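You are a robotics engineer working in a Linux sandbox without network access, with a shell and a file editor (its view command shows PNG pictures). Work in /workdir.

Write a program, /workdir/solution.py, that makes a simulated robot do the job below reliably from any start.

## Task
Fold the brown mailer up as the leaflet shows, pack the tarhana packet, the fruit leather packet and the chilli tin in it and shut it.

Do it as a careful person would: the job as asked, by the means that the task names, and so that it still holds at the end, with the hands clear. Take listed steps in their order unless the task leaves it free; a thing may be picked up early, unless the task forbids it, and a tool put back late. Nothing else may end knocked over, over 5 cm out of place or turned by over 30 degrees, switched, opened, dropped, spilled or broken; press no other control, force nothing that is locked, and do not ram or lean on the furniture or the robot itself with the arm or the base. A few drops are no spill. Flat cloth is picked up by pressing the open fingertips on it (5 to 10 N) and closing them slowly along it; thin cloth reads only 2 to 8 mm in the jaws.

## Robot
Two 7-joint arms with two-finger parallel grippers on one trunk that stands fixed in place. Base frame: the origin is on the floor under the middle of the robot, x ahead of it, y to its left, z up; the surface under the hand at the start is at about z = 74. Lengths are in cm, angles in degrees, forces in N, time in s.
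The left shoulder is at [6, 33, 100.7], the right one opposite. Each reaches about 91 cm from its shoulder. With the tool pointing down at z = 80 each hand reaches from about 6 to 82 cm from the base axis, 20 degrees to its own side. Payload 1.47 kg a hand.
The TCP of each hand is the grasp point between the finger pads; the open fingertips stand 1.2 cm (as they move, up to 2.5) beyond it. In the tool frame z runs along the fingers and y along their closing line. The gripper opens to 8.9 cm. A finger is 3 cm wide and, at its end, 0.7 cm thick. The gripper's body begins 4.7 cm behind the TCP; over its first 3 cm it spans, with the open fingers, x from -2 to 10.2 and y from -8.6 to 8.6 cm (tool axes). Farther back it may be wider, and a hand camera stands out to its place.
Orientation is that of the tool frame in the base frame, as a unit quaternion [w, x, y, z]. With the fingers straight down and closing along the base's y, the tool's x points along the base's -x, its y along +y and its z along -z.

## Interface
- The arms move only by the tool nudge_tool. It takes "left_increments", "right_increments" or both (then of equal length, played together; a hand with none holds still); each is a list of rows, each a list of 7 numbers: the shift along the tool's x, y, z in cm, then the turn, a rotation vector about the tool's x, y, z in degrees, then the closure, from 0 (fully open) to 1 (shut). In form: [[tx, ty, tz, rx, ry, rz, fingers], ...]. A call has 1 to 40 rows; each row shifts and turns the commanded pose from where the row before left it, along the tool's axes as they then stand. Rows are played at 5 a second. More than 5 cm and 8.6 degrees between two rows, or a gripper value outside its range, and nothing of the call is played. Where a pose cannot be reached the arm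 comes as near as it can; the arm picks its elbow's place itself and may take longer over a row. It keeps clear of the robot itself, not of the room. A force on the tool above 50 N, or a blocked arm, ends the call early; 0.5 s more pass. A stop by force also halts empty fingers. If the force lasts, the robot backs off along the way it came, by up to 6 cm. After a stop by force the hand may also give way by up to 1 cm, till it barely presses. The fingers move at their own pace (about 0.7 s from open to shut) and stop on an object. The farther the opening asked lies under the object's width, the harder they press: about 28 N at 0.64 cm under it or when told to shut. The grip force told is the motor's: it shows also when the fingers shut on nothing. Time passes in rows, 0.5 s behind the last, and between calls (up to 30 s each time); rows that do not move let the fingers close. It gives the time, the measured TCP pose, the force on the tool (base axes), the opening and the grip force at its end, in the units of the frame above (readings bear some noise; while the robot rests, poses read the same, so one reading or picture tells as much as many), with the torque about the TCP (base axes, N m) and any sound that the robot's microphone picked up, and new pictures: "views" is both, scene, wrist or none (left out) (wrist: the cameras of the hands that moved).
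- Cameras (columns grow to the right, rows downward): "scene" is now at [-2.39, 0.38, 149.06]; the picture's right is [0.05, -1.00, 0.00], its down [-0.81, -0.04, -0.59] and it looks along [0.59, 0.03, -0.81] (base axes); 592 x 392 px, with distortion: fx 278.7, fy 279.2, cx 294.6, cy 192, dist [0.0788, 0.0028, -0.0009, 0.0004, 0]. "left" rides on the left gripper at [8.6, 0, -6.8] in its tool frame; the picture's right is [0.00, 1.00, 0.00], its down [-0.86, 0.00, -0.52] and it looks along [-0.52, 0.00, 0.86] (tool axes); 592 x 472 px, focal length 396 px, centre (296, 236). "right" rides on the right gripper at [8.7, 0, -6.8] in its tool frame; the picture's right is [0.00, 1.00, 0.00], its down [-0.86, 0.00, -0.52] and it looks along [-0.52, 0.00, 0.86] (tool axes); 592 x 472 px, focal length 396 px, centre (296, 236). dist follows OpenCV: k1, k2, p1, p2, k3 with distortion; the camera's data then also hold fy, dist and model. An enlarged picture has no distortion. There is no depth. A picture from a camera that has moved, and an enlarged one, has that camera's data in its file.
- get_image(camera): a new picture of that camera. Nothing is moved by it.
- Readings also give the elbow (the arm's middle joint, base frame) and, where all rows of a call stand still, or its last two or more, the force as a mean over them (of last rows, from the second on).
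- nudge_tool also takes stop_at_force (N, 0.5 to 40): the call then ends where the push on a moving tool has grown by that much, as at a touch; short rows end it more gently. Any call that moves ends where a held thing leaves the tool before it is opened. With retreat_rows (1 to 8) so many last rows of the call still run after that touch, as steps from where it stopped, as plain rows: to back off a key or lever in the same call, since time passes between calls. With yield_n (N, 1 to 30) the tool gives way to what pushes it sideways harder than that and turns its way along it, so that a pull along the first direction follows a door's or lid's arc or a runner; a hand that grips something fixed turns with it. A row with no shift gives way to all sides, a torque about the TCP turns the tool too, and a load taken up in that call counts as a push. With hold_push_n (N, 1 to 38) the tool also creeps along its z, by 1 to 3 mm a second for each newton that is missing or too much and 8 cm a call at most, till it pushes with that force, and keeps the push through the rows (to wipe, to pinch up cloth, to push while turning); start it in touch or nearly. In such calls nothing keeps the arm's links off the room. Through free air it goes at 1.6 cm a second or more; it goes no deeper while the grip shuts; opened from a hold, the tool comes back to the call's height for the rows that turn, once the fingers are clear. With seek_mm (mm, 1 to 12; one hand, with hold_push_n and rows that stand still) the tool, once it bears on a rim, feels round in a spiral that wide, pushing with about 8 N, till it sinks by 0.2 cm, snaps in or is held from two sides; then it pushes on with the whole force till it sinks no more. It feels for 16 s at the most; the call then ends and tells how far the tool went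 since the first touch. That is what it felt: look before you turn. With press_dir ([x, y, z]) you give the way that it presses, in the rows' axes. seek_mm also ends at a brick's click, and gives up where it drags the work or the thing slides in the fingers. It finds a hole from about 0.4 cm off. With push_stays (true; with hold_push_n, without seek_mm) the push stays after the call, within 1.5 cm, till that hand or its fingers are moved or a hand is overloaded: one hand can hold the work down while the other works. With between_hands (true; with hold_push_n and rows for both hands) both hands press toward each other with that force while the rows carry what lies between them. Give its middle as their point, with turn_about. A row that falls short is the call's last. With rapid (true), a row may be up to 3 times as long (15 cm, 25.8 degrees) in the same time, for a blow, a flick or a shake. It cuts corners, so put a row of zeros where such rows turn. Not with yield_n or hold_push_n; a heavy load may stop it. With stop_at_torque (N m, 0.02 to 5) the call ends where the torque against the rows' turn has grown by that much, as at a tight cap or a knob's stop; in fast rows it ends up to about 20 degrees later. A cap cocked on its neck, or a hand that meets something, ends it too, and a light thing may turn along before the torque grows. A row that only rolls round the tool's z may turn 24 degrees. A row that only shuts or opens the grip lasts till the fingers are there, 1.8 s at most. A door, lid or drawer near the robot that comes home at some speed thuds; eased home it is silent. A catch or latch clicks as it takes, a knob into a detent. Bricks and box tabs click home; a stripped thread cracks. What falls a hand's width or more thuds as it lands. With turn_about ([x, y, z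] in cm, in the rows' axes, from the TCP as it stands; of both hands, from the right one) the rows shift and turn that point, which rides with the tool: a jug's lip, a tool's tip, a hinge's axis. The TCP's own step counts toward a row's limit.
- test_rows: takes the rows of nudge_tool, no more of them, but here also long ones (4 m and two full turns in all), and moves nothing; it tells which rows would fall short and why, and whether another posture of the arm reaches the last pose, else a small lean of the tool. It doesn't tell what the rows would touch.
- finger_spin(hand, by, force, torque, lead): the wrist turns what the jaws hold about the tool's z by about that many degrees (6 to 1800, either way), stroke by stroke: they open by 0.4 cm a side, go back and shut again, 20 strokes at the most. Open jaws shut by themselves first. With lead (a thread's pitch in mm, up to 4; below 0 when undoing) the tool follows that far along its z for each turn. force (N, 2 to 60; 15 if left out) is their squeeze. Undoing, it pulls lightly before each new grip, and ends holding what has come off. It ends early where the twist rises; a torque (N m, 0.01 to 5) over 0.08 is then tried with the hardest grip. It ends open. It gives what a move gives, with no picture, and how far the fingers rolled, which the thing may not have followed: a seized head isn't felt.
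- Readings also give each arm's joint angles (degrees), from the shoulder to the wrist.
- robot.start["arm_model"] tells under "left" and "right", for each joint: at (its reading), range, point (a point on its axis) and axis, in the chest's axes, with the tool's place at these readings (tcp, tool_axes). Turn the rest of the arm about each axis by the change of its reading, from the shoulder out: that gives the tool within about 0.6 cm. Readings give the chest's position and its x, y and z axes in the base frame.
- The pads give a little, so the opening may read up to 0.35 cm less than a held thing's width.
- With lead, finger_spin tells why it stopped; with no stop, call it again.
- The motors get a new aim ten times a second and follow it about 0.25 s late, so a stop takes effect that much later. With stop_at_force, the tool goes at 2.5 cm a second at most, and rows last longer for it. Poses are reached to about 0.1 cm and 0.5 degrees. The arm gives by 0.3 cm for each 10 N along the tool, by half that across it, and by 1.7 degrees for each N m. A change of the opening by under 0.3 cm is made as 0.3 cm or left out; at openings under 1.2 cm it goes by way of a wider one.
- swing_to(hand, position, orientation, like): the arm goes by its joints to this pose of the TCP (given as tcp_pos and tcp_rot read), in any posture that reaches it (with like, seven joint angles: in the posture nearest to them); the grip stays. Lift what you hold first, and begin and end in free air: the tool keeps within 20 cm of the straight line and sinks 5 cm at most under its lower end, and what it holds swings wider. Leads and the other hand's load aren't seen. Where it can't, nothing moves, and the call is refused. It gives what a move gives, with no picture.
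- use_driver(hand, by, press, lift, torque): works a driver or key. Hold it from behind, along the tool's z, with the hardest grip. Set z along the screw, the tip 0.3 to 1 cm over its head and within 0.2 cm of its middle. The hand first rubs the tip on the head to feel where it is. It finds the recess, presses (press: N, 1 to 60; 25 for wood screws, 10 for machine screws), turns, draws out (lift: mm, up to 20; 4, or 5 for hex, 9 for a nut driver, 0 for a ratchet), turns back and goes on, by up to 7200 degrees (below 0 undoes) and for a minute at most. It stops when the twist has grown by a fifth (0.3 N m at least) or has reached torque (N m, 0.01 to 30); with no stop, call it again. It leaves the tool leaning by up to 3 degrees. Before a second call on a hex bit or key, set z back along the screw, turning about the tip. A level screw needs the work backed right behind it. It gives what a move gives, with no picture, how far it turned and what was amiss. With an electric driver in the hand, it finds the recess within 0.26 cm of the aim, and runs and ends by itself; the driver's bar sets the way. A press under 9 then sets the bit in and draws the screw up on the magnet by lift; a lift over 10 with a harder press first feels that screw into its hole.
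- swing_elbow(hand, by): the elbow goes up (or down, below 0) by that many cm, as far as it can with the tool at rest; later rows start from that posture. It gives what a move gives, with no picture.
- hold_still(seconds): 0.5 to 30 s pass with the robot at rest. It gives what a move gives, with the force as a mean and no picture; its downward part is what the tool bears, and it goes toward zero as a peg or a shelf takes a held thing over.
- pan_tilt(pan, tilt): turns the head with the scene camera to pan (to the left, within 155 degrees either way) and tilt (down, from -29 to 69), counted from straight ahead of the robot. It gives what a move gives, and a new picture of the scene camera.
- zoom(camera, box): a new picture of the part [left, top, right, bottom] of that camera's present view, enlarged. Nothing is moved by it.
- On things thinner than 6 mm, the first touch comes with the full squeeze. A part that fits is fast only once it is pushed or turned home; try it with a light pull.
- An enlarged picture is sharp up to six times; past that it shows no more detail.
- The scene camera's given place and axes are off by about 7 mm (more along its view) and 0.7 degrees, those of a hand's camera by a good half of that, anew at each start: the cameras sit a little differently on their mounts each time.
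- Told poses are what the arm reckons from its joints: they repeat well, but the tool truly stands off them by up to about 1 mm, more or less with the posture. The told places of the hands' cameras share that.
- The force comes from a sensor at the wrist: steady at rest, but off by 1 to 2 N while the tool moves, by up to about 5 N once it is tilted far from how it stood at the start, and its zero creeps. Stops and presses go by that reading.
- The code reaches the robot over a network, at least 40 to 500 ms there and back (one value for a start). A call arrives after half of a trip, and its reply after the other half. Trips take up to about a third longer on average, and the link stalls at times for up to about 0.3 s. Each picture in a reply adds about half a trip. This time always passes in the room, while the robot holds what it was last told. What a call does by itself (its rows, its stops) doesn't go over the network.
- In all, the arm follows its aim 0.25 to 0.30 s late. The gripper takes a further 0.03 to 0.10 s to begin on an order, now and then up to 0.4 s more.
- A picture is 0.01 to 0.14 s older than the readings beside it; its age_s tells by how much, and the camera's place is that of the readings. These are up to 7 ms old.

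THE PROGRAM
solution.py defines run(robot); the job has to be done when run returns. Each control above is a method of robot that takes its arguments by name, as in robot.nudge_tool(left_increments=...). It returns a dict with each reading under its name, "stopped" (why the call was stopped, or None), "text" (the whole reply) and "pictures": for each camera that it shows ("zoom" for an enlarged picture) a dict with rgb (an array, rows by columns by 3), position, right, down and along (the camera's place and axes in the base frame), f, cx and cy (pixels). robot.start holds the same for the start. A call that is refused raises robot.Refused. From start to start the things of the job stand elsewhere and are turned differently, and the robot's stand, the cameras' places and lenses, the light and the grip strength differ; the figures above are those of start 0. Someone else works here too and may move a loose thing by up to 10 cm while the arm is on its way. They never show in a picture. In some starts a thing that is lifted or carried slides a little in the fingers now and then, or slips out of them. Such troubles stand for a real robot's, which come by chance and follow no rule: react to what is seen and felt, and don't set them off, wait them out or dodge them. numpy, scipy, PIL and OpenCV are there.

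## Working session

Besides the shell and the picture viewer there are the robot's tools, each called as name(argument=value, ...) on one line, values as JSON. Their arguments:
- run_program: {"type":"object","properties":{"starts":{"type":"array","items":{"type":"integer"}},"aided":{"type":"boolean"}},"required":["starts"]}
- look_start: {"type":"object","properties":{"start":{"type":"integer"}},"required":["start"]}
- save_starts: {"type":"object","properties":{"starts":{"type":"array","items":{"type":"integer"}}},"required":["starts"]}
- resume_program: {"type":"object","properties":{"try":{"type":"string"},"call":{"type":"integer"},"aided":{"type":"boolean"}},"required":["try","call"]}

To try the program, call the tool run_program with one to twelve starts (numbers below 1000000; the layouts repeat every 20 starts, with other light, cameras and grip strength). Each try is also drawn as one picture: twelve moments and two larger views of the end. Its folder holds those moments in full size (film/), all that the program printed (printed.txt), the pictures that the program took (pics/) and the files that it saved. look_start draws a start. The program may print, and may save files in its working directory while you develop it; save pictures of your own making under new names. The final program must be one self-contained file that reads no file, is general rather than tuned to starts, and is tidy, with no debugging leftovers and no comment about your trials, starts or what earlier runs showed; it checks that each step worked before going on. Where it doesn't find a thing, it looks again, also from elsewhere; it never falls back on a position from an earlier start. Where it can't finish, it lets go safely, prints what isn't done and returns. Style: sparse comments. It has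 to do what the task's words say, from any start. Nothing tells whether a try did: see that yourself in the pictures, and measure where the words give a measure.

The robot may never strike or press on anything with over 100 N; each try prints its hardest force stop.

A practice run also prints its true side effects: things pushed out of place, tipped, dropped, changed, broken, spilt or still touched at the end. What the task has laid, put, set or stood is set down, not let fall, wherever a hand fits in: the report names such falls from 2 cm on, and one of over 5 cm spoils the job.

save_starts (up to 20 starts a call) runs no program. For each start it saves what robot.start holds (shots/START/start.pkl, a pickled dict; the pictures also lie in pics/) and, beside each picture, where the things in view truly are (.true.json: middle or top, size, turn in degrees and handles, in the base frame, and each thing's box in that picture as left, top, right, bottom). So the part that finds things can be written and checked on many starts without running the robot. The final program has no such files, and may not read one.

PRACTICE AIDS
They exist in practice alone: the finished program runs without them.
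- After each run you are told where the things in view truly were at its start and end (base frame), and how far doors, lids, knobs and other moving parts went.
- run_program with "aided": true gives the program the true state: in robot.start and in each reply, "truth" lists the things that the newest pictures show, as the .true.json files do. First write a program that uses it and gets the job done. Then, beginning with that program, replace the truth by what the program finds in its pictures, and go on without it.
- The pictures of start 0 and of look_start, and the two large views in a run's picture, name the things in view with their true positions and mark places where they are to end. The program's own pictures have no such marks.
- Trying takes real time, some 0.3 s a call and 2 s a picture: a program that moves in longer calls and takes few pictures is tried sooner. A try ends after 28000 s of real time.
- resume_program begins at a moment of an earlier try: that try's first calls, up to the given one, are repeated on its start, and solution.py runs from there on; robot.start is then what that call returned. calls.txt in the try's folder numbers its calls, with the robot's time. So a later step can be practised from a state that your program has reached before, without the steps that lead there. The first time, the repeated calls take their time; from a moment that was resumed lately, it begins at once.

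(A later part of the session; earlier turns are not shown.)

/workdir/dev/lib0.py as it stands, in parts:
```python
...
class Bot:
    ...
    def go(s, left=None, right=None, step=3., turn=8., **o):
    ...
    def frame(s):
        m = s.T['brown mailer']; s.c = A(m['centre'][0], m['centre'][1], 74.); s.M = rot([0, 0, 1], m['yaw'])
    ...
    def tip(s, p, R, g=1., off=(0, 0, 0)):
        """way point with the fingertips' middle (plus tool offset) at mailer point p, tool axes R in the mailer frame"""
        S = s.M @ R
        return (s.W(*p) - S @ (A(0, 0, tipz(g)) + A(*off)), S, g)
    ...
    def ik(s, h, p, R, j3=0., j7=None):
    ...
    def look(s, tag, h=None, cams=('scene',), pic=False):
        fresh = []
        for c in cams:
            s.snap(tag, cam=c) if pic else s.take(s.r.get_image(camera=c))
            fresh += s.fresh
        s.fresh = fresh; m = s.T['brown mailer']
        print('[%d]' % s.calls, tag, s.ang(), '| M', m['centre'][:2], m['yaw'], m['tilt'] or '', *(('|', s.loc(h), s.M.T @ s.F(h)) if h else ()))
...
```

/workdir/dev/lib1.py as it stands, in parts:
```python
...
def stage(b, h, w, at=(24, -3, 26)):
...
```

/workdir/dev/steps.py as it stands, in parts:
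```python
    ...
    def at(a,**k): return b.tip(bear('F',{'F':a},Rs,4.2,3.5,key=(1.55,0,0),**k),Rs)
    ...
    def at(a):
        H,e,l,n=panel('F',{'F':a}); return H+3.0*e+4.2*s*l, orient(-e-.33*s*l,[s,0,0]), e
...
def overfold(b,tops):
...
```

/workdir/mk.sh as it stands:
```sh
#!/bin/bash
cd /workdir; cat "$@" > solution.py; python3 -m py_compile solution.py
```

resume_program(try="021_start17", call=21, aided=true)

```text
start 17: the program crashed; ended at 102 s after 24 calls; force stops 0; side effects: none; picture: runs/027_start17/film.png
truly, at the start (base frame, cm): brown mailer middle [48.2, -0.2, 74.1], turned -83.0 degrees; tarhana packet middle [72.9, 29.4, 75.4], turned 54.0 degrees; brown mailer inside top [48.6, -0.2, 74.3], turned -83.0 degrees; fruit leather packet middle [57.0, 27.2, 75.0], turned -46.0 degrees; chilli tin middle [43.9, -41.4, 75.5], turned -164.0 degrees; brown mailer right front ear middle [41.0, -12.9, 74.1], turned to -0.0 degrees (shut 90.0, open 0.0); brown mailer right inner wall middle [50.5, -18.3, 74.1], turned to 0.0 degrees (shut 90.0, open 0.0); brown mailer right wall top middle [50.1, -15.3, 74.1], turned to 0.0 degrees (shut 90.0, open 0.0); brown mailer right outer wall middle [49.7, -12.2, 74.1], turned to 0.0 degrees (shut 90.0, open 0.0); brown mailer left inner wall middle [45.9, 17.9, 74.1], turned to 0.0 degrees (shut 90.0, open 0.0); brown mailer left wall top middle [46.3, 14.9, 74.1], turned to 0.0 degrees (shut 90.0, open 0.0); brown mailer left outer wall middle [46.7, 11.8, 74.1], turned to 0.0 degrees (shut 90.0, open 0.0); brown mailer left front ear middle [38.0, 10.3, 74.1], turned to -0.0 degrees (shut 90.0, open 0.0); brown mailer front wall middle [39.4, -1.3, 74.1], turned to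 0.0 degrees (shut 90.0, open 0.0); brown mailer left back ear middle [55.5, 12.5, 74.1], turned to 0.0 degrees (shut 90.0, open 0.0); brown mailer right back ear middle [58.4, -10.7, 74.1], turned to 0.0 degrees (shut 90.0, open 0.0)
truly, at the end (base frame, cm): brown mailer middle [44.1, -0.3, 74.2], turned -90.0 degrees; tarhana packet middle [72.9, 29.4, 75.4], turned 54.0 degrees; brown mailer inside top [44.5, -0.3, 74.3], turned -90.0 degrees; fruit leather packet middle [57.0, 27.2, 75.0], turned -46.0 degrees; chilli tin middle [43.9, -41.4, 75.5], turned -164.0 degrees; brown mailer left wall top middle [44.0, 14.9, 74.2], turned to 0.3 degrees (shut 90.0, open 0.0); brown mailer left inner wall middle [44.0, 18.0, 74.3], turned to 0.1 degrees (shut 90.0, open 0.0); brown mailer left front ear middle [37.4, 11.4, 76.7], turned to -1.2 degrees (shut 90.0, open 0.0); brown mailer left outer wall middle [44.0, 11.8, 74.2], turned to 0.9 degrees (shut 90.0, open 0.0); brown mailer left back ear middle [52.2, 11.5, 75.9], turned to 0.1 degrees (shut 90.0, open 0.0); brown mailer left lid wing middle [59.0, 10.0, 81.8], turned to 0.1 degrees (shut 90.0, open 0.0); brown mailer front wall middle [37.5, -0.3, 76.8], turned to 80.4 degrees (shut 90.0, open 0.0); brown mailer back wall middle [52.3, -0.2, 76.0], turned to 40.7 degrees (shut 90.0, open 0.0); brown mailer lid middle [58.9, -0.2, 81.7], turned to 0.7 degrees (shut 90.0, open 0.0); brown mailer right front ear middle [37.5, -12.0, 76.7], turned to -1.2 degrees (shut 90.0, open 0.0); brown mailer right inner wall middle [44.1, -18.5, 74.3], turned to -0.0 degrees (shut 90.0, open 0.0)
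truly, parts that move: brown mailer right front ear turns from 90 (shut) to 0 (open) degrees: -0 at the start, -1.2 to -0 on the way, -1.2 at the end; brown mailer right inner wall turns from 90 (shut) to 0 (open) degrees: 0 at the start, 0 to 0 on the way, -0 at the end; brown mailer right wall top turns from 90 (shut) to 0 (open) degrees: 0 at the start, 0 to 0 on the way, -0 at the end; brown mailer right outer wall turns from 90 (shut) to 0 (open) degrees: 0 at the start, 0 to 0.9 on the way, 0.7 at the end; brown mailer left inner wall turns from 90 (shut) to 0 (open) degrees: 0 at the start, 0 to 0.1 on the way, 0.1 at the end; brown mailer left wall top turns from 90 (shut) to 0 (open) degrees: 0 at the start, 0 to 0.3 on the way, 0.3 at the end; brown mailer left outer wall turns from 90 (shut) to 0 (open) degrees: 0 at the start, 0 to 1.8 on the way, 0.9 at the end; brown mailer left front ear turns from 90 (shut) to 0 (open) degrees: -0 at the start, -1.2 to -0 on the way, -1.2 at the end
[1] start F=80 | M [39.7, -0.3] -90.0 
[23] back up F=80 B=41? | M [44.1, -0.3] -90.0 
Traceback (most recent call last):
  File "solution.py", line 324, in run
    back(b,44); overfold(b,(148,156,164))
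                ~~~~~~~~^^^^^^^^^^^^^^^^^
  File "solution.py", line 268, in overfold
    stage(b,'right',b.tip((4,25,25),R,1))
    ~~~~~^^^^^^^^^^^^^^^^^^^^^^^^^^^^^^^^
  File "solution.py", line 214, in stage
    q = b.ik(h, w[0], w[1]); q2 = b.ik(h, P, w[1], 0, q[6])
                                                      ~^^^
TypeError: 'NoneType' object is not subscriptable
```

```bash
cd /workdir && ls dev runs && cat dev/lib0.py
```

```text
dev:
e1.py
e2.py
e3.py
e4.py
e5.py
e6.py
e7.py
e8.py
e9.py
kin.py
lib0.py
lib1.py
steps.py

runs:
002_start17
003_start17
004_start17
005_start17
006_start17
007_start17
008_start17
009_start17
010_start17
011_start17
012_start17
013_start17
014_start17
015_start17
016_start17
017_start17
018_start17
019_start17
020_start17
021_start17
022_start17
023_start17
024_start17
025_start17
026_start17
027_start17
import json
import numpy as np
import cv2
from PIL import Image
from scipy.spatial.transform import Rotation as Rot
np.set_printoptions(precision=2, suppress=True, linewidth=200)
A = lambda *a: np.array(a, float)
def unit(v):
    v = np.asarray(v, float); return v / np.linalg.norm(v)
def qmat(q): return Rot.from_quat([q[1], q[2], q[3], q[0]]).as_matrix()
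def mquat(R):
    x, y, z, w = Rot.from_matrix(R).as_quat(); return [w, x, y, z]
def rot(axis, deg): return Rot.from_rotvec(unit(axis) * np.radians(deg)).as_matrix()
def orient(z, x):
    z = unit(z); x = unit(np.asarray(x, float) - z * np.dot(x, z))
    return np.column_stack([x, np.cross(z, x), z])
def down(yaw):
    a = np.radians(yaw); return orient([0, 0, -1], [np.cos(a), np.sin(a), 0])
def tipz(grip):
    w = 8.9 * (1 - grip)
    y = w / 2 - 0.89
    return np.sqrt(5.5 ** 2 - y * y) - 3.0
SH = {'front wall':'F','back wall':'B','lid':'lid','tuck flap':'tuck','left front ear':'lfe','right front ear':'rfe','left back ear':'lbe','right back ear':'rbe',
      'left outer wall':'lo','left wall top':'lt','left inner wall':'li','right outer wall':'ro','right wall top':'rt','right inner wall':'ri','left lid wing':'lw','right lid wing':'rw'}
class Bot:
    def __init__(s, robot):
        s.r = robot; s.last = dict(robot.start); s.cmd = {}; s.grip = {}; s.T = {}; s.n = 0; s.calls = 0
        for h in ('left', 'right'):
            s.sync(h); s.grip[h] = float(np.clip(1 - s.last[h + '_opening'] / 8.88, 0, 1))
            if s.grip[h] > .9: s.grip[h] = 1.
        s.take(robot.start); s.calls = 0
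    def take(s, r):
        s.calls += 1
        for k_ in r:
            if 'sound' in k_ and r[k_]: print('   SOUND', r[k_])
        s.last.update(r)
        if r.get('truth'):
            s.fresh = [t['name'] for t in r['truth']]
            for t in r['truth']: s.T[t['name']] = t
        return r
    def meas(s, h): return np.array(s.last[h + '_tcp_pos']), qmat(s.last[h + '_tcp_rot'])
    def sync(s, h): s.cmd[h] = s.meas(h)
    def F(s, h): return np.array(s.last[h + '_ft_force'])
    def dense(s, h, way, step, turn):
        p, R = s.cmd[h]; g = s.grip[h]; out = []
        for w in way:
            q = p if w[0] is None else np.asarray(w[0], float); S = R if w[1] is None else w[1]
            k = g if len(w) < 3 or w[2] is None else w[2]
            rv = Rot.from_matrix(R.T @ S).as_rotvec()
            n = max(1, int(np.ceil(max(np.linalg.norm(q - p) / step, np.degrees(np.linalg.norm(rv)) / turn) - 1e-6)))
            for i in range(1, n + 1):
                out.append((p + (q - p) * i / n, R @ Rot.from_rotvec(rv * i / n).as_matrix(), g + (k - g) * i / n))
            p, R, g = q, S, k
        return out
    def go(s, left=None, right=None, step=3., turn=8., **o):
        P = {h: s.dense(h, w, step, turn) for h, w in (('left', left), ('right', right)) if w is not None}
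        n = max(len(v) for v in P.values())
        for v in P.values(): v += [v[-1]] * (n - len(v))
        for i in range(0, n, 40):
            kw = {}
            for h, v in P.items():
                p, R = s.cmd[h]; rows = []
                for q, S, g in v[i:i + 40]:
                    rows.append([float(x) for x in (*(R.T @ (q - p)), *np.degrees(Rot.from_matrix(R.T @ S).as_rotvec()), np.clip(g, 0, 1))])
                    p, R = q, S
                kw[h + '_increments'] = rows; s.cmd[h] = (p, R); s.grip[h] = g
            r = s.take(s.r.nudge_tool(**kw, **o))
            if r['stopped'] or 'hold_push_n' in o or 'yield_n' in o:
                for h in P: s.sync(h)
            if r['stopped']: break
        return r
    def swing(s, h, p, R, like=None):
        kw = {} if like is None else {'like': list(like)}
        r = s.take(s.r.swing_to(hand=h, position=[float(x) for x in p], orientation=[float(x) for x in mquat(R)], **kw)); s.sync(h); return r
    def ang(s):
        return ' '.join('%s=%.0f' % (k, s.T['brown mailer ' + n]['now']) + ('' if 'brown mailer ' + n in s.fresh else '?') for n, k in SH.items() if 'brown mailer ' + n in s.T and abs(s.T['brown mailer ' + n]['now']) > 2.5)
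    def say(s, tag, h=None):
        m = s.T.get('brown mailer', {})
        t = '[%d] %.0fs %s | %s | M %s %s t%s' % (s.calls, s.last['clock'], tag, s.ang(), m.get('centre'), m.get('yaw'), m.get('tilt'))
        for k in ([h] if h else []):
            t += ' | %s p%s e%s F%s' % (k[0], s.meas(k)[0], s.meas(k)[0] - s.cmd[k][0], s.F(k))
        if s.last.get('stopped'): t += ' STOP ' + str(s.last['stopped'])[:80]
        print(t)
    def snap(s, name, at=None, half=60, cam='scene'):
        if at is None: r = s.take(s.r.get_image(camera=cam)); im = r['pictures'][cam]['rgb']
        else:
            c = s.r.start['pictures'].get('scene') if not hasattr(s, 'scam') else s.scam
            if c is None: c = s.take(s.r.get_image(camera='scene'))['pictures']['scene']
            s.scam = c
            d = np.asarray(at) - c['position']; z = d @ c['along']
            x, y = c['cx'] + c['f'] * (d @ c['right']) / z, c['cy'] + c['f'] * (d @ c['down']) / z
            r = s.take(s.r.zoom(camera='scene', box=[int(max(0, x - half)), int(max(0, y - half * .66)), int(min(592, x + half)), int(min(392, y + half * .66))])); im = r['pictures']['zoom']['rgb']
        s.n += 1
        Image.fromarray(im).save('s%02d_%s.png' % (s.n, name)); return r
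    def frame(s):
        m = s.T['brown mailer']; s.c = A(m['centre'][0], m['centre'][1], 74.); s.M = rot([0, 0, 1], m['yaw'])
    def W(s, u, v, w): return s.c + s.M @ A(u, v, w)
    def tip(s, p, R, g=1., off=(0, 0, 0)):
        """way point with the fingertips' middle (plus tool offset) at mailer point p, tool axes R in the mailer frame"""
        S = s.M @ R
        return (s.W(*p) - S @ (A(0, 0, tipz(g)) + A(*off)), S, g)
    def still(s, h, n=3): return s.go(**{h: [(None, None)] * n})
    def loc(s, h):
        p, R = s.meas(h); return s.M.T @ (p + R[:, 2] * tipz(s.grip[h]) - s.c)
    def fine(s, h, w, tol=.03, n=4, **o):
        s.go(**{h: [w]}, **o)
        for i in range(n):
            e = w[0] - s.meas(h)[0]
            if np.abs(e).max() < tol: break
            s.go(**{h: [(s.cmd[h][0] + e, None)]})
    def rel(s, h, d, n=0, **o):
        return s.go(**{h: [(s.cmd[h][0] + s.M @ A(*d), None)] + [(None, None)] * n}, **o)
    def fk(s, h, q, frames=False):
        m = s.r.start['arm_model'][h]; R = np.eye(3); t = np.zeros(3); pts = []; axs = []
        for qi, q0, p, a in zip(q, m['at'], m['point'], m['axis']):
            p = np.array(p); a = unit(a); pts.append(R @ p + t); axs.append(R @ a)
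            S = cv2.Rodrigues(a * np.radians(qi - q0))[0]; t = R @ (p - S @ p) + t; R = R @ S
        c = np.array(s.r.start['chest position'])
        return R @ np.array(m['tcp']) + t + c, R @ np.array(m['tool_axes']).T, np.array(pts) + c, np.array(axs)
    def ik(s, h, p, R, j3=0., j7=None):
        m = s.r.start['arm_model'][h]; lo, hi = np.array(m['range']).T; best = None
        for a7 in ((-120, 0, 120) if j7 is None else (j7,)):
            for a5 in (0, 60, -60):
                q = A(30, 10, j3, 115, a5, 60, a7)
                for it in range(60):
                    t, S, P, X = s.fk(h, q)
                    e = np.r_[(p - t) / 20, Rot.from_matrix(R @ S.T).as_rotvec()]
                    J = np.vstack([np.cross(X, t - P).T / 20, X.T]); J[:, 2] = 0
                    d = J.T @ np.linalg.solve(J @ J.T + 1e-3 * np.eye(6), e)
                    q = np.clip(q + np.degrees(d) * min(1, .5 / (np.abs(d).max() + 1e-9)), lo + 2, hi - 2)
                    if np.abs(e).max() < 1e-3: break
                c = 1e4 * np.abs(e).max() + (abs(q[6]) / 175) ** 4 * 3 + (abs(q[4]) / 120) ** 2 + (q[5] < 0)
                if best is None or c < best[0]: best = (c, q, np.abs(e).max())
        return best[1] if best[2] < 2e-3 else None
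    def to(s, h, w, j3=0., j7=None):
        if len(w) > 2 and w[2] is not None and abs(w[2] - s.grip[h]) > .01: s.go(**{h: [(None, None, w[2])]})
        q = s.ik(h, w[0], w[1], j3, j7)
        s.swing(h, w[0], w[1], q)
        if q is None or np.abs(q[6]) > 160: print('to', h, q, s.last[h + '_joint angles'])
    def look(s, tag, h=None, cams=('scene',), pic=False):
        fresh = []
        for c in cams:
            s.snap(tag, cam=c) if pic else s.take(s.r.get_image(camera=c))
            fresh += s.fresh
        s.fresh = fresh; m = s.T['brown mailer']
        print('[%d]' % s.calls, tag, s.ang(), '| M', m['centre'][:2], m['yaw'], m['tilt'] or '', *(('|', s.loc(h), s.M.T @ s.F(h)) if h else ()))
    def drag(s, h, c, yaw, R, at=(0, 0), g=0., press=.5):
        s.go(**{h: [s.tip((*at, 2), R, g)]})
        s.go(**{h: [s.tip((*at, -.5), R, g)]}, step=.5, stop_at_force=3)
        s.rel(h, (0, 0, -press), 1)
        p, S = s.cmd[h]; c = A(*c, 74); Q = rot([0, 0, 1], yaw) @ s.M.T
        s.go(**{h: [(c + Q @ (p - s.c), Q @ S)]}, step=1.5, turn=5)
        s.rel(h, (0, 0, 3)); s.look('dragged'); s.frame()
    def touch(s, h, p, R, g=1., off=(0, 0, 0), f=2.5):
        s.go(**{h: [s.tip((p[0], p[1], p[2] + 1), R, g, off)]})
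        s.go(**{h: [s.tip((p[0], p[1], p[2] - .6), R, g, off)]}, step=.3, stop_at_force=f)
    def pull(s, c, yaw):
        R = orient([0, 0, -1], [0, -1, 0]); U = {'left': -18.3, 'right': 18.3}
        s.go(**{h: [s.tip((u, 9, 6), R, 1)] for h, u in U.items()})
        for h, u in U.items(): s.touch(h, (u, 9, 0), R)
        c0, y0 = s.c.copy(), s.T['brown mailer']['yaw']; c = A(*c, 74); W = {h: [] for h in U}
        for t in np.linspace(0, 1, 12):
            s.c = c0 + t * (c - c0); s.M = rot([0, 0, 1], y0 + t * (yaw - y0))
            for h, u in U.items(): W[h].append(s.tip((u, 7.35, .02), R))
        s.go(**W, step=.8)
        s.go(**{h: [s.tip((u, 8, .5), R, 1), s.tip((u, 8, 12), R, 1)] for h, u in U.items()})
        s.look('pulled'); s.frame()
```

```bash
cd /workdir && cat dev/lib1.py && cat dev/steps.py && cat dev/e9.py
```

```text
# name: parent, hinge middle (u, v), outward way, length, half width
PANELS = {'F': (None, (0, -6.15), (0, -1), 5.47, 9.0), 'B': (None, (0, 6.15), (0, 1), 5.47, 9.0),
          'lid': ('B', (0, 11.64), (0, 1), 11.97, 8.19), 'tuck': ('lid', (0, 23.61), (0, 1), 4.8, 8.0)}
for k_, s_ in (('l', -1), ('r', 1)):
    PANELS.update({k_ + 'fe': ('F', (9.0 * s_, -8.95), (s_, 0), 5.7, 2.6), k_ + 'be': ('B', (9.0 * s_, 8.95), (s_, 0), 5.7, 2.6),
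                   k_ + 'o': (None, (9.32 * s_, 0), (s_, 0), 5.51, 6.1), k_ + 't': (k_ + 'o', (14.83 * s_, 0), (s_, 0), .69, 6.0),
                   k_ + 'i': (k_ + 't', (15.52 * s_, 0), (s_, 0), 5.43, 5.85), k_ + 'w': ('lid', (8.19 * s_, 17.6), (s_, 0), 4.6, 5.7)})
UP = A(0, 0, 1)
def carry(name, ang):
    if name is None: return np.eye(3), np.zeros(3)
    parent, at, e = PANELS[name][:3]
    R, t = carry(parent, ang); p = A(*at, .15); S = rot(np.cross(A(*e, 0), UP), ang.get(name, 0))
    return R @ S, R @ (p - S @ p) + t
def panel(name, ang):
    """hinge middle, outward way, way along the hinge (+u or +v when flat), normal of the inner face"""
    R, t = carry(name, ang); at, e = PANELS[name][1:3]
    return R @ A(*at, .15) + t, R @ A(*e, 0), R @ A(abs(e[1]), abs(e[0]), 0), R @ UP
def fingers(g=1.):
    """points on the fingers, from the tips' middle, tool axes"""
    o = 8.9 * (1 - g) / 2; P = []
    for h in np.r_[0, .09, np.arange(.3, 6.5, .1)]:
        x = np.interp(h, [0, .09, .3], [1.25, 1.46, 1.55]); y = np.interp(h, [0, .9, 6.5], [.45, 1.3, 4.4])
        for s in (-1, 1):
            for a in np.linspace(-x, x, 9): P += [(a, s * o, -h), (a, s * (o + y), -h)]
            for a in np.linspace(0, y, 5)[1:-1]: P += [(-x, s * (o + a), -h), (x, s * (o + a), -h)]
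    return np.array(P)
_FG = {}
def bear(name, ang, R, r, t=0., g=1., key=(0, 0, 0), side=-1, gap=0., L=None, only=0):
    """place of the tips' middle so that the tool point `key` is r from the hinge, t along it, and the fingers just touch that face"""
    H, e, l, n = panel(name, ang); n = side * n
    if g not in _FG: _FG[g] = fingers(g)
    Q = (_FG[g][_FG[g][:, 1] * only >= 0] - A(*key)) @ R.T
    L = PANELS[name][3] if L is None else L
    m = (r + Q @ e < L) & (abs(t + Q @ l) < PANELS[name][4])
    d = (-Q[m] @ n).max() + .15 + gap
    return H + r * e + t * l + d * n - R @ A(*key)
def lean(al, way, x):
    """fingers down, their tips leading by al degrees along the level direction `way`"""
    a = np.radians(al); return orient(np.sin(a) * unit(A(*way, 0)) - np.cos(a) * UP, x)
def truth(b): return {k: b.T['brown mailer ' + n]['now'] for n, k in SH.items() if 'brown mailer ' + n in b.T}
def hold(b, h, p, R, g=.15, depth=1.1):
    b.touch(h, p, R, g); b.rel(h, (0, 0, -depth), 2)
def stage(b, h, w, at=(24, -3, 26)):
    s = -1 if h == 'left' else 1
    P = b.W(at[0] * s, at[1], at[2]); p = b.cmd[h][0]
    b.go(**{h: [(A(p[0], p[1], max(p[2], P[2] - 6)) * .6 + P * .4, None, w[2]), (P, None, w[2])]}, step=4.5)
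    q = b.ik(h, w[0], w[1]); q2 = b.ik(h, P, w[1], 0, q[6])
    b.swing(h, P, w[1], q2)
    b.go(**{h: [w]}, step=4)
    j = b.last[h + '_joint angles']
    if abs(j[6]) > 160 or j[3] > 165 or np.linalg.norm(b.meas(h)[0] - w[0]) > .5: print('stage', h, q, j, b.meas(h)[0] - w[0])
OTHER = {'left': 'right', 'right': 'left'}; SIDE = {'left': -1, 'right': 1}
def clos(o): return 1 - o / 8.9
def front(b):
    Rh = lean(40,(1,0),[-1,0,0]); Rs = lean(35,(0,1),[0,1,0])
    def at(a,**k): return b.tip(bear('F',{'F':a},Rs,4.2,3.5,key=(1.55,0,0),**k),Rs)
    p0=bear('F',{'F':0},Rs,4.2,3.5,key=(1.55,0,0))-Rs[:,0]*.9
    stage(b,'left',b.tip((-8,6,14),Rh,0))
    stage(b,'right',b.tip(p0-Rs[:,2]*10,Rs))
    hold(b,'left',(0,6.5,1.1),Rh,0)
    b.go(right=[b.tip(p0,Rs)],step=1)
    b.go(right=[at(-4)]+[at(x) for x in np.arange(0,146,5)],step=.6); b.take(b.r.hold_still(seconds=8)); b.look('front held','right')
    b.go(right=[at(x) for x in np.arange(140,59,-10)]+[b.tip((6,-12,10),Rs),b.tip((20,-10,14),Rs)],step=2)
    b.go(left=[b.tip((-2,6.5,4),Rh,0),b.tip((-10,4,14),Rh,0)]); b.look('front free'); b.frame()
def pinch_front(b,h,a,to=None):
    s=SIDE[h]
    def at(a):
        H,e,l,n=panel('F',{'F':a}); return H+3.0*e+4.2*s*l, orient(-e-.33*s*l,[s,0,0]), e
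    p,R,e=at(a)
    stage(b,h,b.tip(p+e*6,R,clos(3.5)))
    b.go(**{h:[b.tip(p+e*1.0,R,clos(3.5))]},step=2)
    b.go(**{h:[b.tip(p,R,1)]+[(None,None)]*4})
    if to: p,R,e=at(to); b.go(**{h:[b.tip(p,R,1)]})
    return p,R
def unpinch(b,h,p,R,away=True):
    b.go(**{h:[b.tip(p+A(0,0,.6),R,clos(3))]+[(None,None)]*3+[b.tip(p+A(0,-.5,7),R,clos(3))]+([b.tip(p+A(14*SIDE[h],-1,12),R,clos(3))] if away else [])})
def back(b,xc):
    a=truth(b)['F']; o=5; g=clos(o)
    R0=lean(48,(-1,0),[0,1,0]); R1=lean(75,(-1,0),[0,1,0]); k=np.sign(R0[:,1]@A(1,0,0)); key=(0,o/2*k,0)
    p,R=pinch_front(b,'left',a)
    b.c=A(xc,b.c[1],74)
    stage(b,'right',b.tip((22,18.5,6),R0,g,key))
    b.go(left=[b.tip(p+A(0,0,8.5),R)],step=2)
    b.go(right=[b.tip((16,18.5,.6),R0,g,key),b.tip((11,18.5,.6),R0,g,key),b.tip((10.3,18.3,3),R1,g,key)],step=1.5)
    b.go(left=[b.tip(p,R)],step=2)
    unpinch(b,'left',p,R,False)
    Rh=lean(35,(1,0),[-1,0,0])
    b.go(left=[b.tip((-2,-.5,9),Rh,1)]); b.go(left=[b.tip((-2,-.5,3),Rh,1)]);b.go(left=[b.tip((-2,-.5,.1),Rh,1)],step=.4)
    def at(a):
        R=rot([1,0,0],.75*(a-12))@R1
        return b.tip(bear('rw',{'B':a},R,2.1,.9,g,key,only=k),R,g)
    for a0,a1 in ((20,30),(35,60),(65,100)):
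        b.go(right=[at(x) for x in np.arange(a0,a1+1,5)]+[(None,None)]*2,step=1.2)
    b.go(right=[at(x) for x in np.arange(100,44,-5)],step=1.5); b.rel('right',(7,0,0))
    b.go(left=[b.tip((-4,-.5,8),Rh,1),b.tip((-15,-1.5,8),Rh,1)]); b.look('back up'); b.frame()
def overfold(b,tops):
    Rh=lean(35,(1,0),[-1,0,0]); R=lean(0,(0,1),[0,1,0]); key=(-1.4,0,0)
    def at(a,r):
        H,e,l,n=panel('B',{'B':a}); Q=(fingers()-A(*key))@R.T; Q=Q[r+Q@e<22.2]
        return b.tip(H+r*e-2.5*l-n*((Q@n).max()+.15),R,1,key)
    stage(b,'right',b.tip((4,25,25),R,1))
    hold(b,'left',(-13.5,-1.5,1.1),Rh,1)
    b.go(right=[b.tip((-2.5,25,15),R,1)])
    b.go(right=[at(a,np.interp(a,[45,90],[21,20.3])) for a in range(45,126,5)],step=2)
    b.go(right=[at(125,12),at(128,4.6)]+[at(a,4.6) for a in (132,136,140)],step=1.5); b.look('direct','right',('scene','right'),pic=True)
    for top in tops:
        b.go(right=[at(a,4.6) for a in np.arange(140,top+1,2)],step=.3); b.take(b.r.hold_still(seconds=6)); b.look('top%d'%top,'right',('scene','right'))
        b.go(right=[at(a,4.6) for a in np.arange(top,127,-4)]+[at(125,12),at(125,20.3)]+[at(a,20.3) for a in range(120,69,-5)],step=2); b.look('free',None,('scene','right'))
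        if top!=tops[-1]: b.go(right=[at(a,20.3) for a in range(75,126,5)]+[at(125,12),at(128,4.6)]+[at(a,4.6) for a in (132,136,140)],step=2)
    b.go(right=[b.tip((0,17,26),R,1),b.tip((20,10,26),R,1)])
    b.go(left=[b.tip((-14,-1.5,4),Rh,1),b.tip((-20,0,12),Rh,1)]); b.look('back free',pic=True); b.frame()
def ears(b,h,ang,top=140):
    s=SIDE[h]; R=lean(55,(-s,0),[0,1,0])
    for w,f in (('fe',1),('be',-1)):
        n=h[0]+w
        def at(x,**k): return b.tip(bear(n,{**ang,n:x},R,4.3,0,1.,(1.3*f*np.clip((90-x)/20,-1,1),0,0),**k),R)
        p0=bear(n,ang,R,4.3,0,1.,(1.3*f,0,0),gap=1.)
        if f==1: stage(b,h,b.tip(p0+A(7*s,0,5),R))
        b.go(**{h:[b.tip(p0+A(5*s,0,2),R),b.tip(p0,R)]},step=2.5)
        for a0,a1 in ((0,40),(50,top)):
            b.go(**{h:[at(x) for x in np.arange(a0,a1+1,10)]+[(None,None)]*2},step=1); b.look('%s%d'%(n,a1),h,pic=a1>50)
        b.take(b.r.hold_still(seconds=4))
        b.go(**{h:[at(x) for x in np.arange(top,69,-10)]},step=1.5); b.rel(h,(7*s,0,2)); b.look(n+' free')
def roll(b,h,p,Rp):
    s=SIDE[h]; H=OTHER[h]; c=h[0]; o=4.5; g=clos(o); t=-2.3
    R=lean(45,(-s,0),[0,-1,0]); k=np.sign(R[:,1]@A(s,0,0)); key=(0,o/2*k,0)
    an=lambda x,y,z:{c+'o':x,c+'t':y,c+'i':z}
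    def at(*a): return b.tip(bear(c+'i',an(*a),R,3.8,t,g,key,only=k),R,g)
    stage(b,h,b.tip((25*s,t,8),R,g,key))
    b.go(**{H:[b.tip(p+A(0,0,3.5),Rp)]},step=2)
    b.go(**{h:[b.tip((24*s,t,.5),R,g,key),b.tip((19.3*s,t,.5),R,g,key)]},step=1.5); b.look('inserted',h,pic=True)
    b.go(**{H:[b.tip(p,Rp)]},step=1.5); b.look('lowered',h)
    for W in ([(x,0,0) for x in range(15,46,5)],[(x,0,0) for x in range(50,91,5)],[(90,x*.6,x*.4) for x in range(10,51,10)],[(90,x*.6,x*.4) for x in range(60,111,10)]):
        b.go(**{h:[at(*a) for a in W]+[(None,None)]*2},step=1); b.look('side%d'%sum(W[-1]),h,pic=True)
    b.go(**{h:[at(90,x*.6,x*.4) for x in range(100,49,-10)]+[at(x,30,15) for x in range(85,39,-5)]},step=1.5); b.rel(h,(4*s,0,4)); b.look('side free',pic=True)
def tuck_in(b,h):
    s=SIDE[h]; c=h[0]; t=-.8; o=6.2; g=clos(o)
    Rl=lambda al: rot([0,0,1],-s*al*.8)@lean(al,(-s,0),[0,-1,0])
    R=Rl(12); k=np.sign(R[:,1]@A(s,0,0)); key=(0,-k*o/2,0)
    an=lambda x,y,z:{c+'o':x,c+'t':y,c+'i':z}
    def at(*a): return b.tip(bear(c+'i',an(*a),R,3.9,t,g,key,only=-k),R,g)
    T=truth(b); y,z=T[c+'t'],T[c+'i']
    p0=bear(c+'i',an(T[c+'o']-12,y,z),R,3.9,t,g,key,only=-k)
    stage(b,h,b.tip(p0+A(1*s,0,7),R,g)); b.go(**{h:[b.tip(p0,R,g)]},step=2)
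    b.go(**{h:[at(x,y,z) for x in np.linspace(T[c+'o']-5,89,8)]+[at(89,y+(50-y)*f,z+(45-z)*f) for f in np.linspace(0,1,6)]+[(None,None)]*2},step=1); b.look('over',h,pic=True); print(b.last[h+'_joint angles'])
    def two(a):
        H,e,l,n=panel(c+'i',an(90,a/2,a/2)); q=H+3.9*e-.15*n+t*l
        al=np.interp(a,[100,140],[12,0]); R=Rl(al)
        out=9.47+np.interp(a,[95,120],[1.,.1]); o=(out-s*q[0])/np.cos(np.radians(al))
        return b.tip(q,R,clos(o),(0,-k*o/2,0))
    for W in ((100,110,120),(130,140,150),(160,170,178)):
        b.go(**{h:[two(a) for a in W]+[(None,None)]*3},step=.4); b.look('in%d'%W[-1],h,pic=True); print('   ',b.last[h+'_opening'],b.last[h+'_gripper_force'])
    R=Rl(0); r=b.go(**{h:[b.tip((8.98*s,t,1.7),R,clos(.3))]+[(None,None)]*4},step=.4); b.look('squeezed',h); print('   ',b.last[h+'_opening'],b.last[h+'_gripper_force'])
    b.go(**{h:[b.tip((8.98*s,t,2.2),R,clos(3))]+[(None,None)]*3+[b.tip((8.98*s,t,10),R,clos(3)),b.tip((18*s,t,14),R,clos(3))]}); b.look('done',pic=True)
def run(robot):
    b = Bot(robot); b.look('start'); b.frame()
    back(b,44); overfold(b,(148,156,164))
```

View /workdir/start0/pics/000_scene.png

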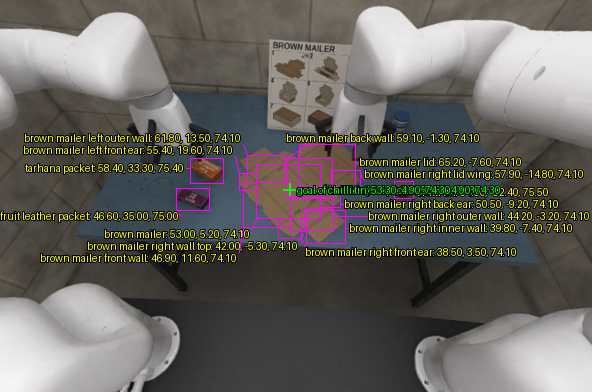

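```bash
cd /workdir && ls runs/027_start17 runs/024_start17 runs/024_start17/film | head -60; cat sheet.py crop.py; tail -5 runs/027_start17/calls.txt
```

```text
runs/024_start17:
calls.txt
film
film.png
pics
printed.txt
s01_lfe140.png
s02_lbe140.png
s03_left ears.png
s04_rfe140.png
s05_rbe140.png
s06_right ears.png
s07_inserted.png
s08_side45.png
s09_side90.png
s10_side140.png
s11_side200.png
s12_side free.png
solution.py

runs/024_start17/film:
00_59s.png
01_77s.png
02_102s.png
03_123s.png
04_146s.png
05_158s.png
06_178s.png
07_199s.png
08_218s.png
09_238s.png
10_249s.png
11_257s.png

runs/027_start17:
calls.txt
film
film.png
pics
printed.txt
solution.py
import sys,glob,os
from PIL import Image, ImageDraw
d=sys.argv[1]
if d=='last': d=sorted(glob.glob('/workdir/runs/*'),key=lambda p:(int(os.path.basename(p).split('_')[0]),p))[-1]
elif not os.path.isdir(d): d=glob.glob('/workdir/runs/'+d+'*')[0]
pat=sys.argv[2] if len(sys.argv)>2 else 's*.png'
cols=int(sys.argv[3]) if len(sys.argv)>3 else 3
sc=float(sys.argv[4]) if len(sys.argv)>4 else .75
fs=[f for p in pat.split(',') for f in sorted(glob.glob(d+'/'+p))]
ims=[Image.open(f).convert('RGB') for f in fs]
w=int(max(i.size[0] for i in ims)*sc); h=int(max(i.size[1] for i in ims)*sc)
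W=Image.new('RGB',(w*cols,h*((len(ims)+cols-1)//cols)))
for k,(f,i) in enumerate(zip(fs,ims)):
    i=i.resize((int(i.size[0]*sc),int(i.size[1]*sc)),Image.LANCZOS); ImageDraw.Draw(i).text((3,3),os.path.basename(f)[:-4],fill=(255,255,0))
    W.paste(i,((k%cols)*w,(k//cols)*h))
W.save('/workdir/v/a.png'); print(d,len(fs),W.size)
import sys,glob,os
from PIL import Image, ImageDraw
d=sorted(glob.glob('/workdir/runs/*'),key=lambda p:(int(os.path.basename(p).split('_')[0]),p))[-1] if sys.argv[1]=='last' else glob.glob('/workdir/runs/'+sys.argv[1]+'*')[0]
fs=sorted(glob.glob(d+'/s[0-9]*.png')); a=sys.argv[2] if len(sys.argv)>2 else ':'
fs=eval('fs['+a+']'); box=eval(sys.argv[3]) if len(sys.argv)>3 else (215,130,385,270)
n=min(4,len(fs)); W=Image.new('RGB',(n*340,(len(fs)+3)//4*280))
for k,f in enumerate(fs):
    i=Image.open(f); i=(i.crop(box) if i.size==(592,392) and '_z' not in f else i).resize((340,280),Image.LANCZOS); ImageDraw.Draw(i).text((3,3),os.path.basename(f)[:-4],fill=(255,255,0))
    W.paste(i,(k%4*340,k//4*280))
W.save('/workdir/v/a.png')
41 96.7 s nudge_tool
42 98.0 s nudge_tool
43 100.0 s nudge_tool
44 100.1 s get_image
45 102.3 s nudge_tool
```

```bash
cd /workdir && python - <<'E'
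s=open('dev/lib1.py').read()
s=s.replace("q2 = b.ik(h, P, w[1], 0, q[6])","q2 = b.ik(h, P, w[1], 0, None if q is None else q[6])")
open('dev/lib1.py','w').write(s)
s=open('dev/steps.py').read()
s=s.replace("stage(b,'right',b.tip((4,25,25),R,1))","stage(b,'right',b.tip((14,24,17),R,1))")
s=s.replace("b.go(right=[b.tip((-2.5,25,15),R,1)])\n    b.go(right=[at(a,np.interp(a,[45,90],[21,20.3])) for a in range(45,126,5)],step=2)",
"b.go(right=[b.tip((12,26,12),R,1),b.tip((-2.5,26,12),R,1)]); b.look('behind','right')\n    b.go(right=[at(a,np.interp(a,[45,90],[21,20.3])) for a in range(35,126,5)],step=2); b.look('125','right',pic=True)")
open('dev/steps.py','w').write(s)
E
cat > dev/e9.py <<'E'
def run(robot):
    b = Bot(robot); b.look('start'); b.frame()
    overfold(b,(148,156,164))
E
./mk.sh dev/lib0.py dev/lib1.py dev/steps.py dev/e9.py
```

```text
(no output)
```

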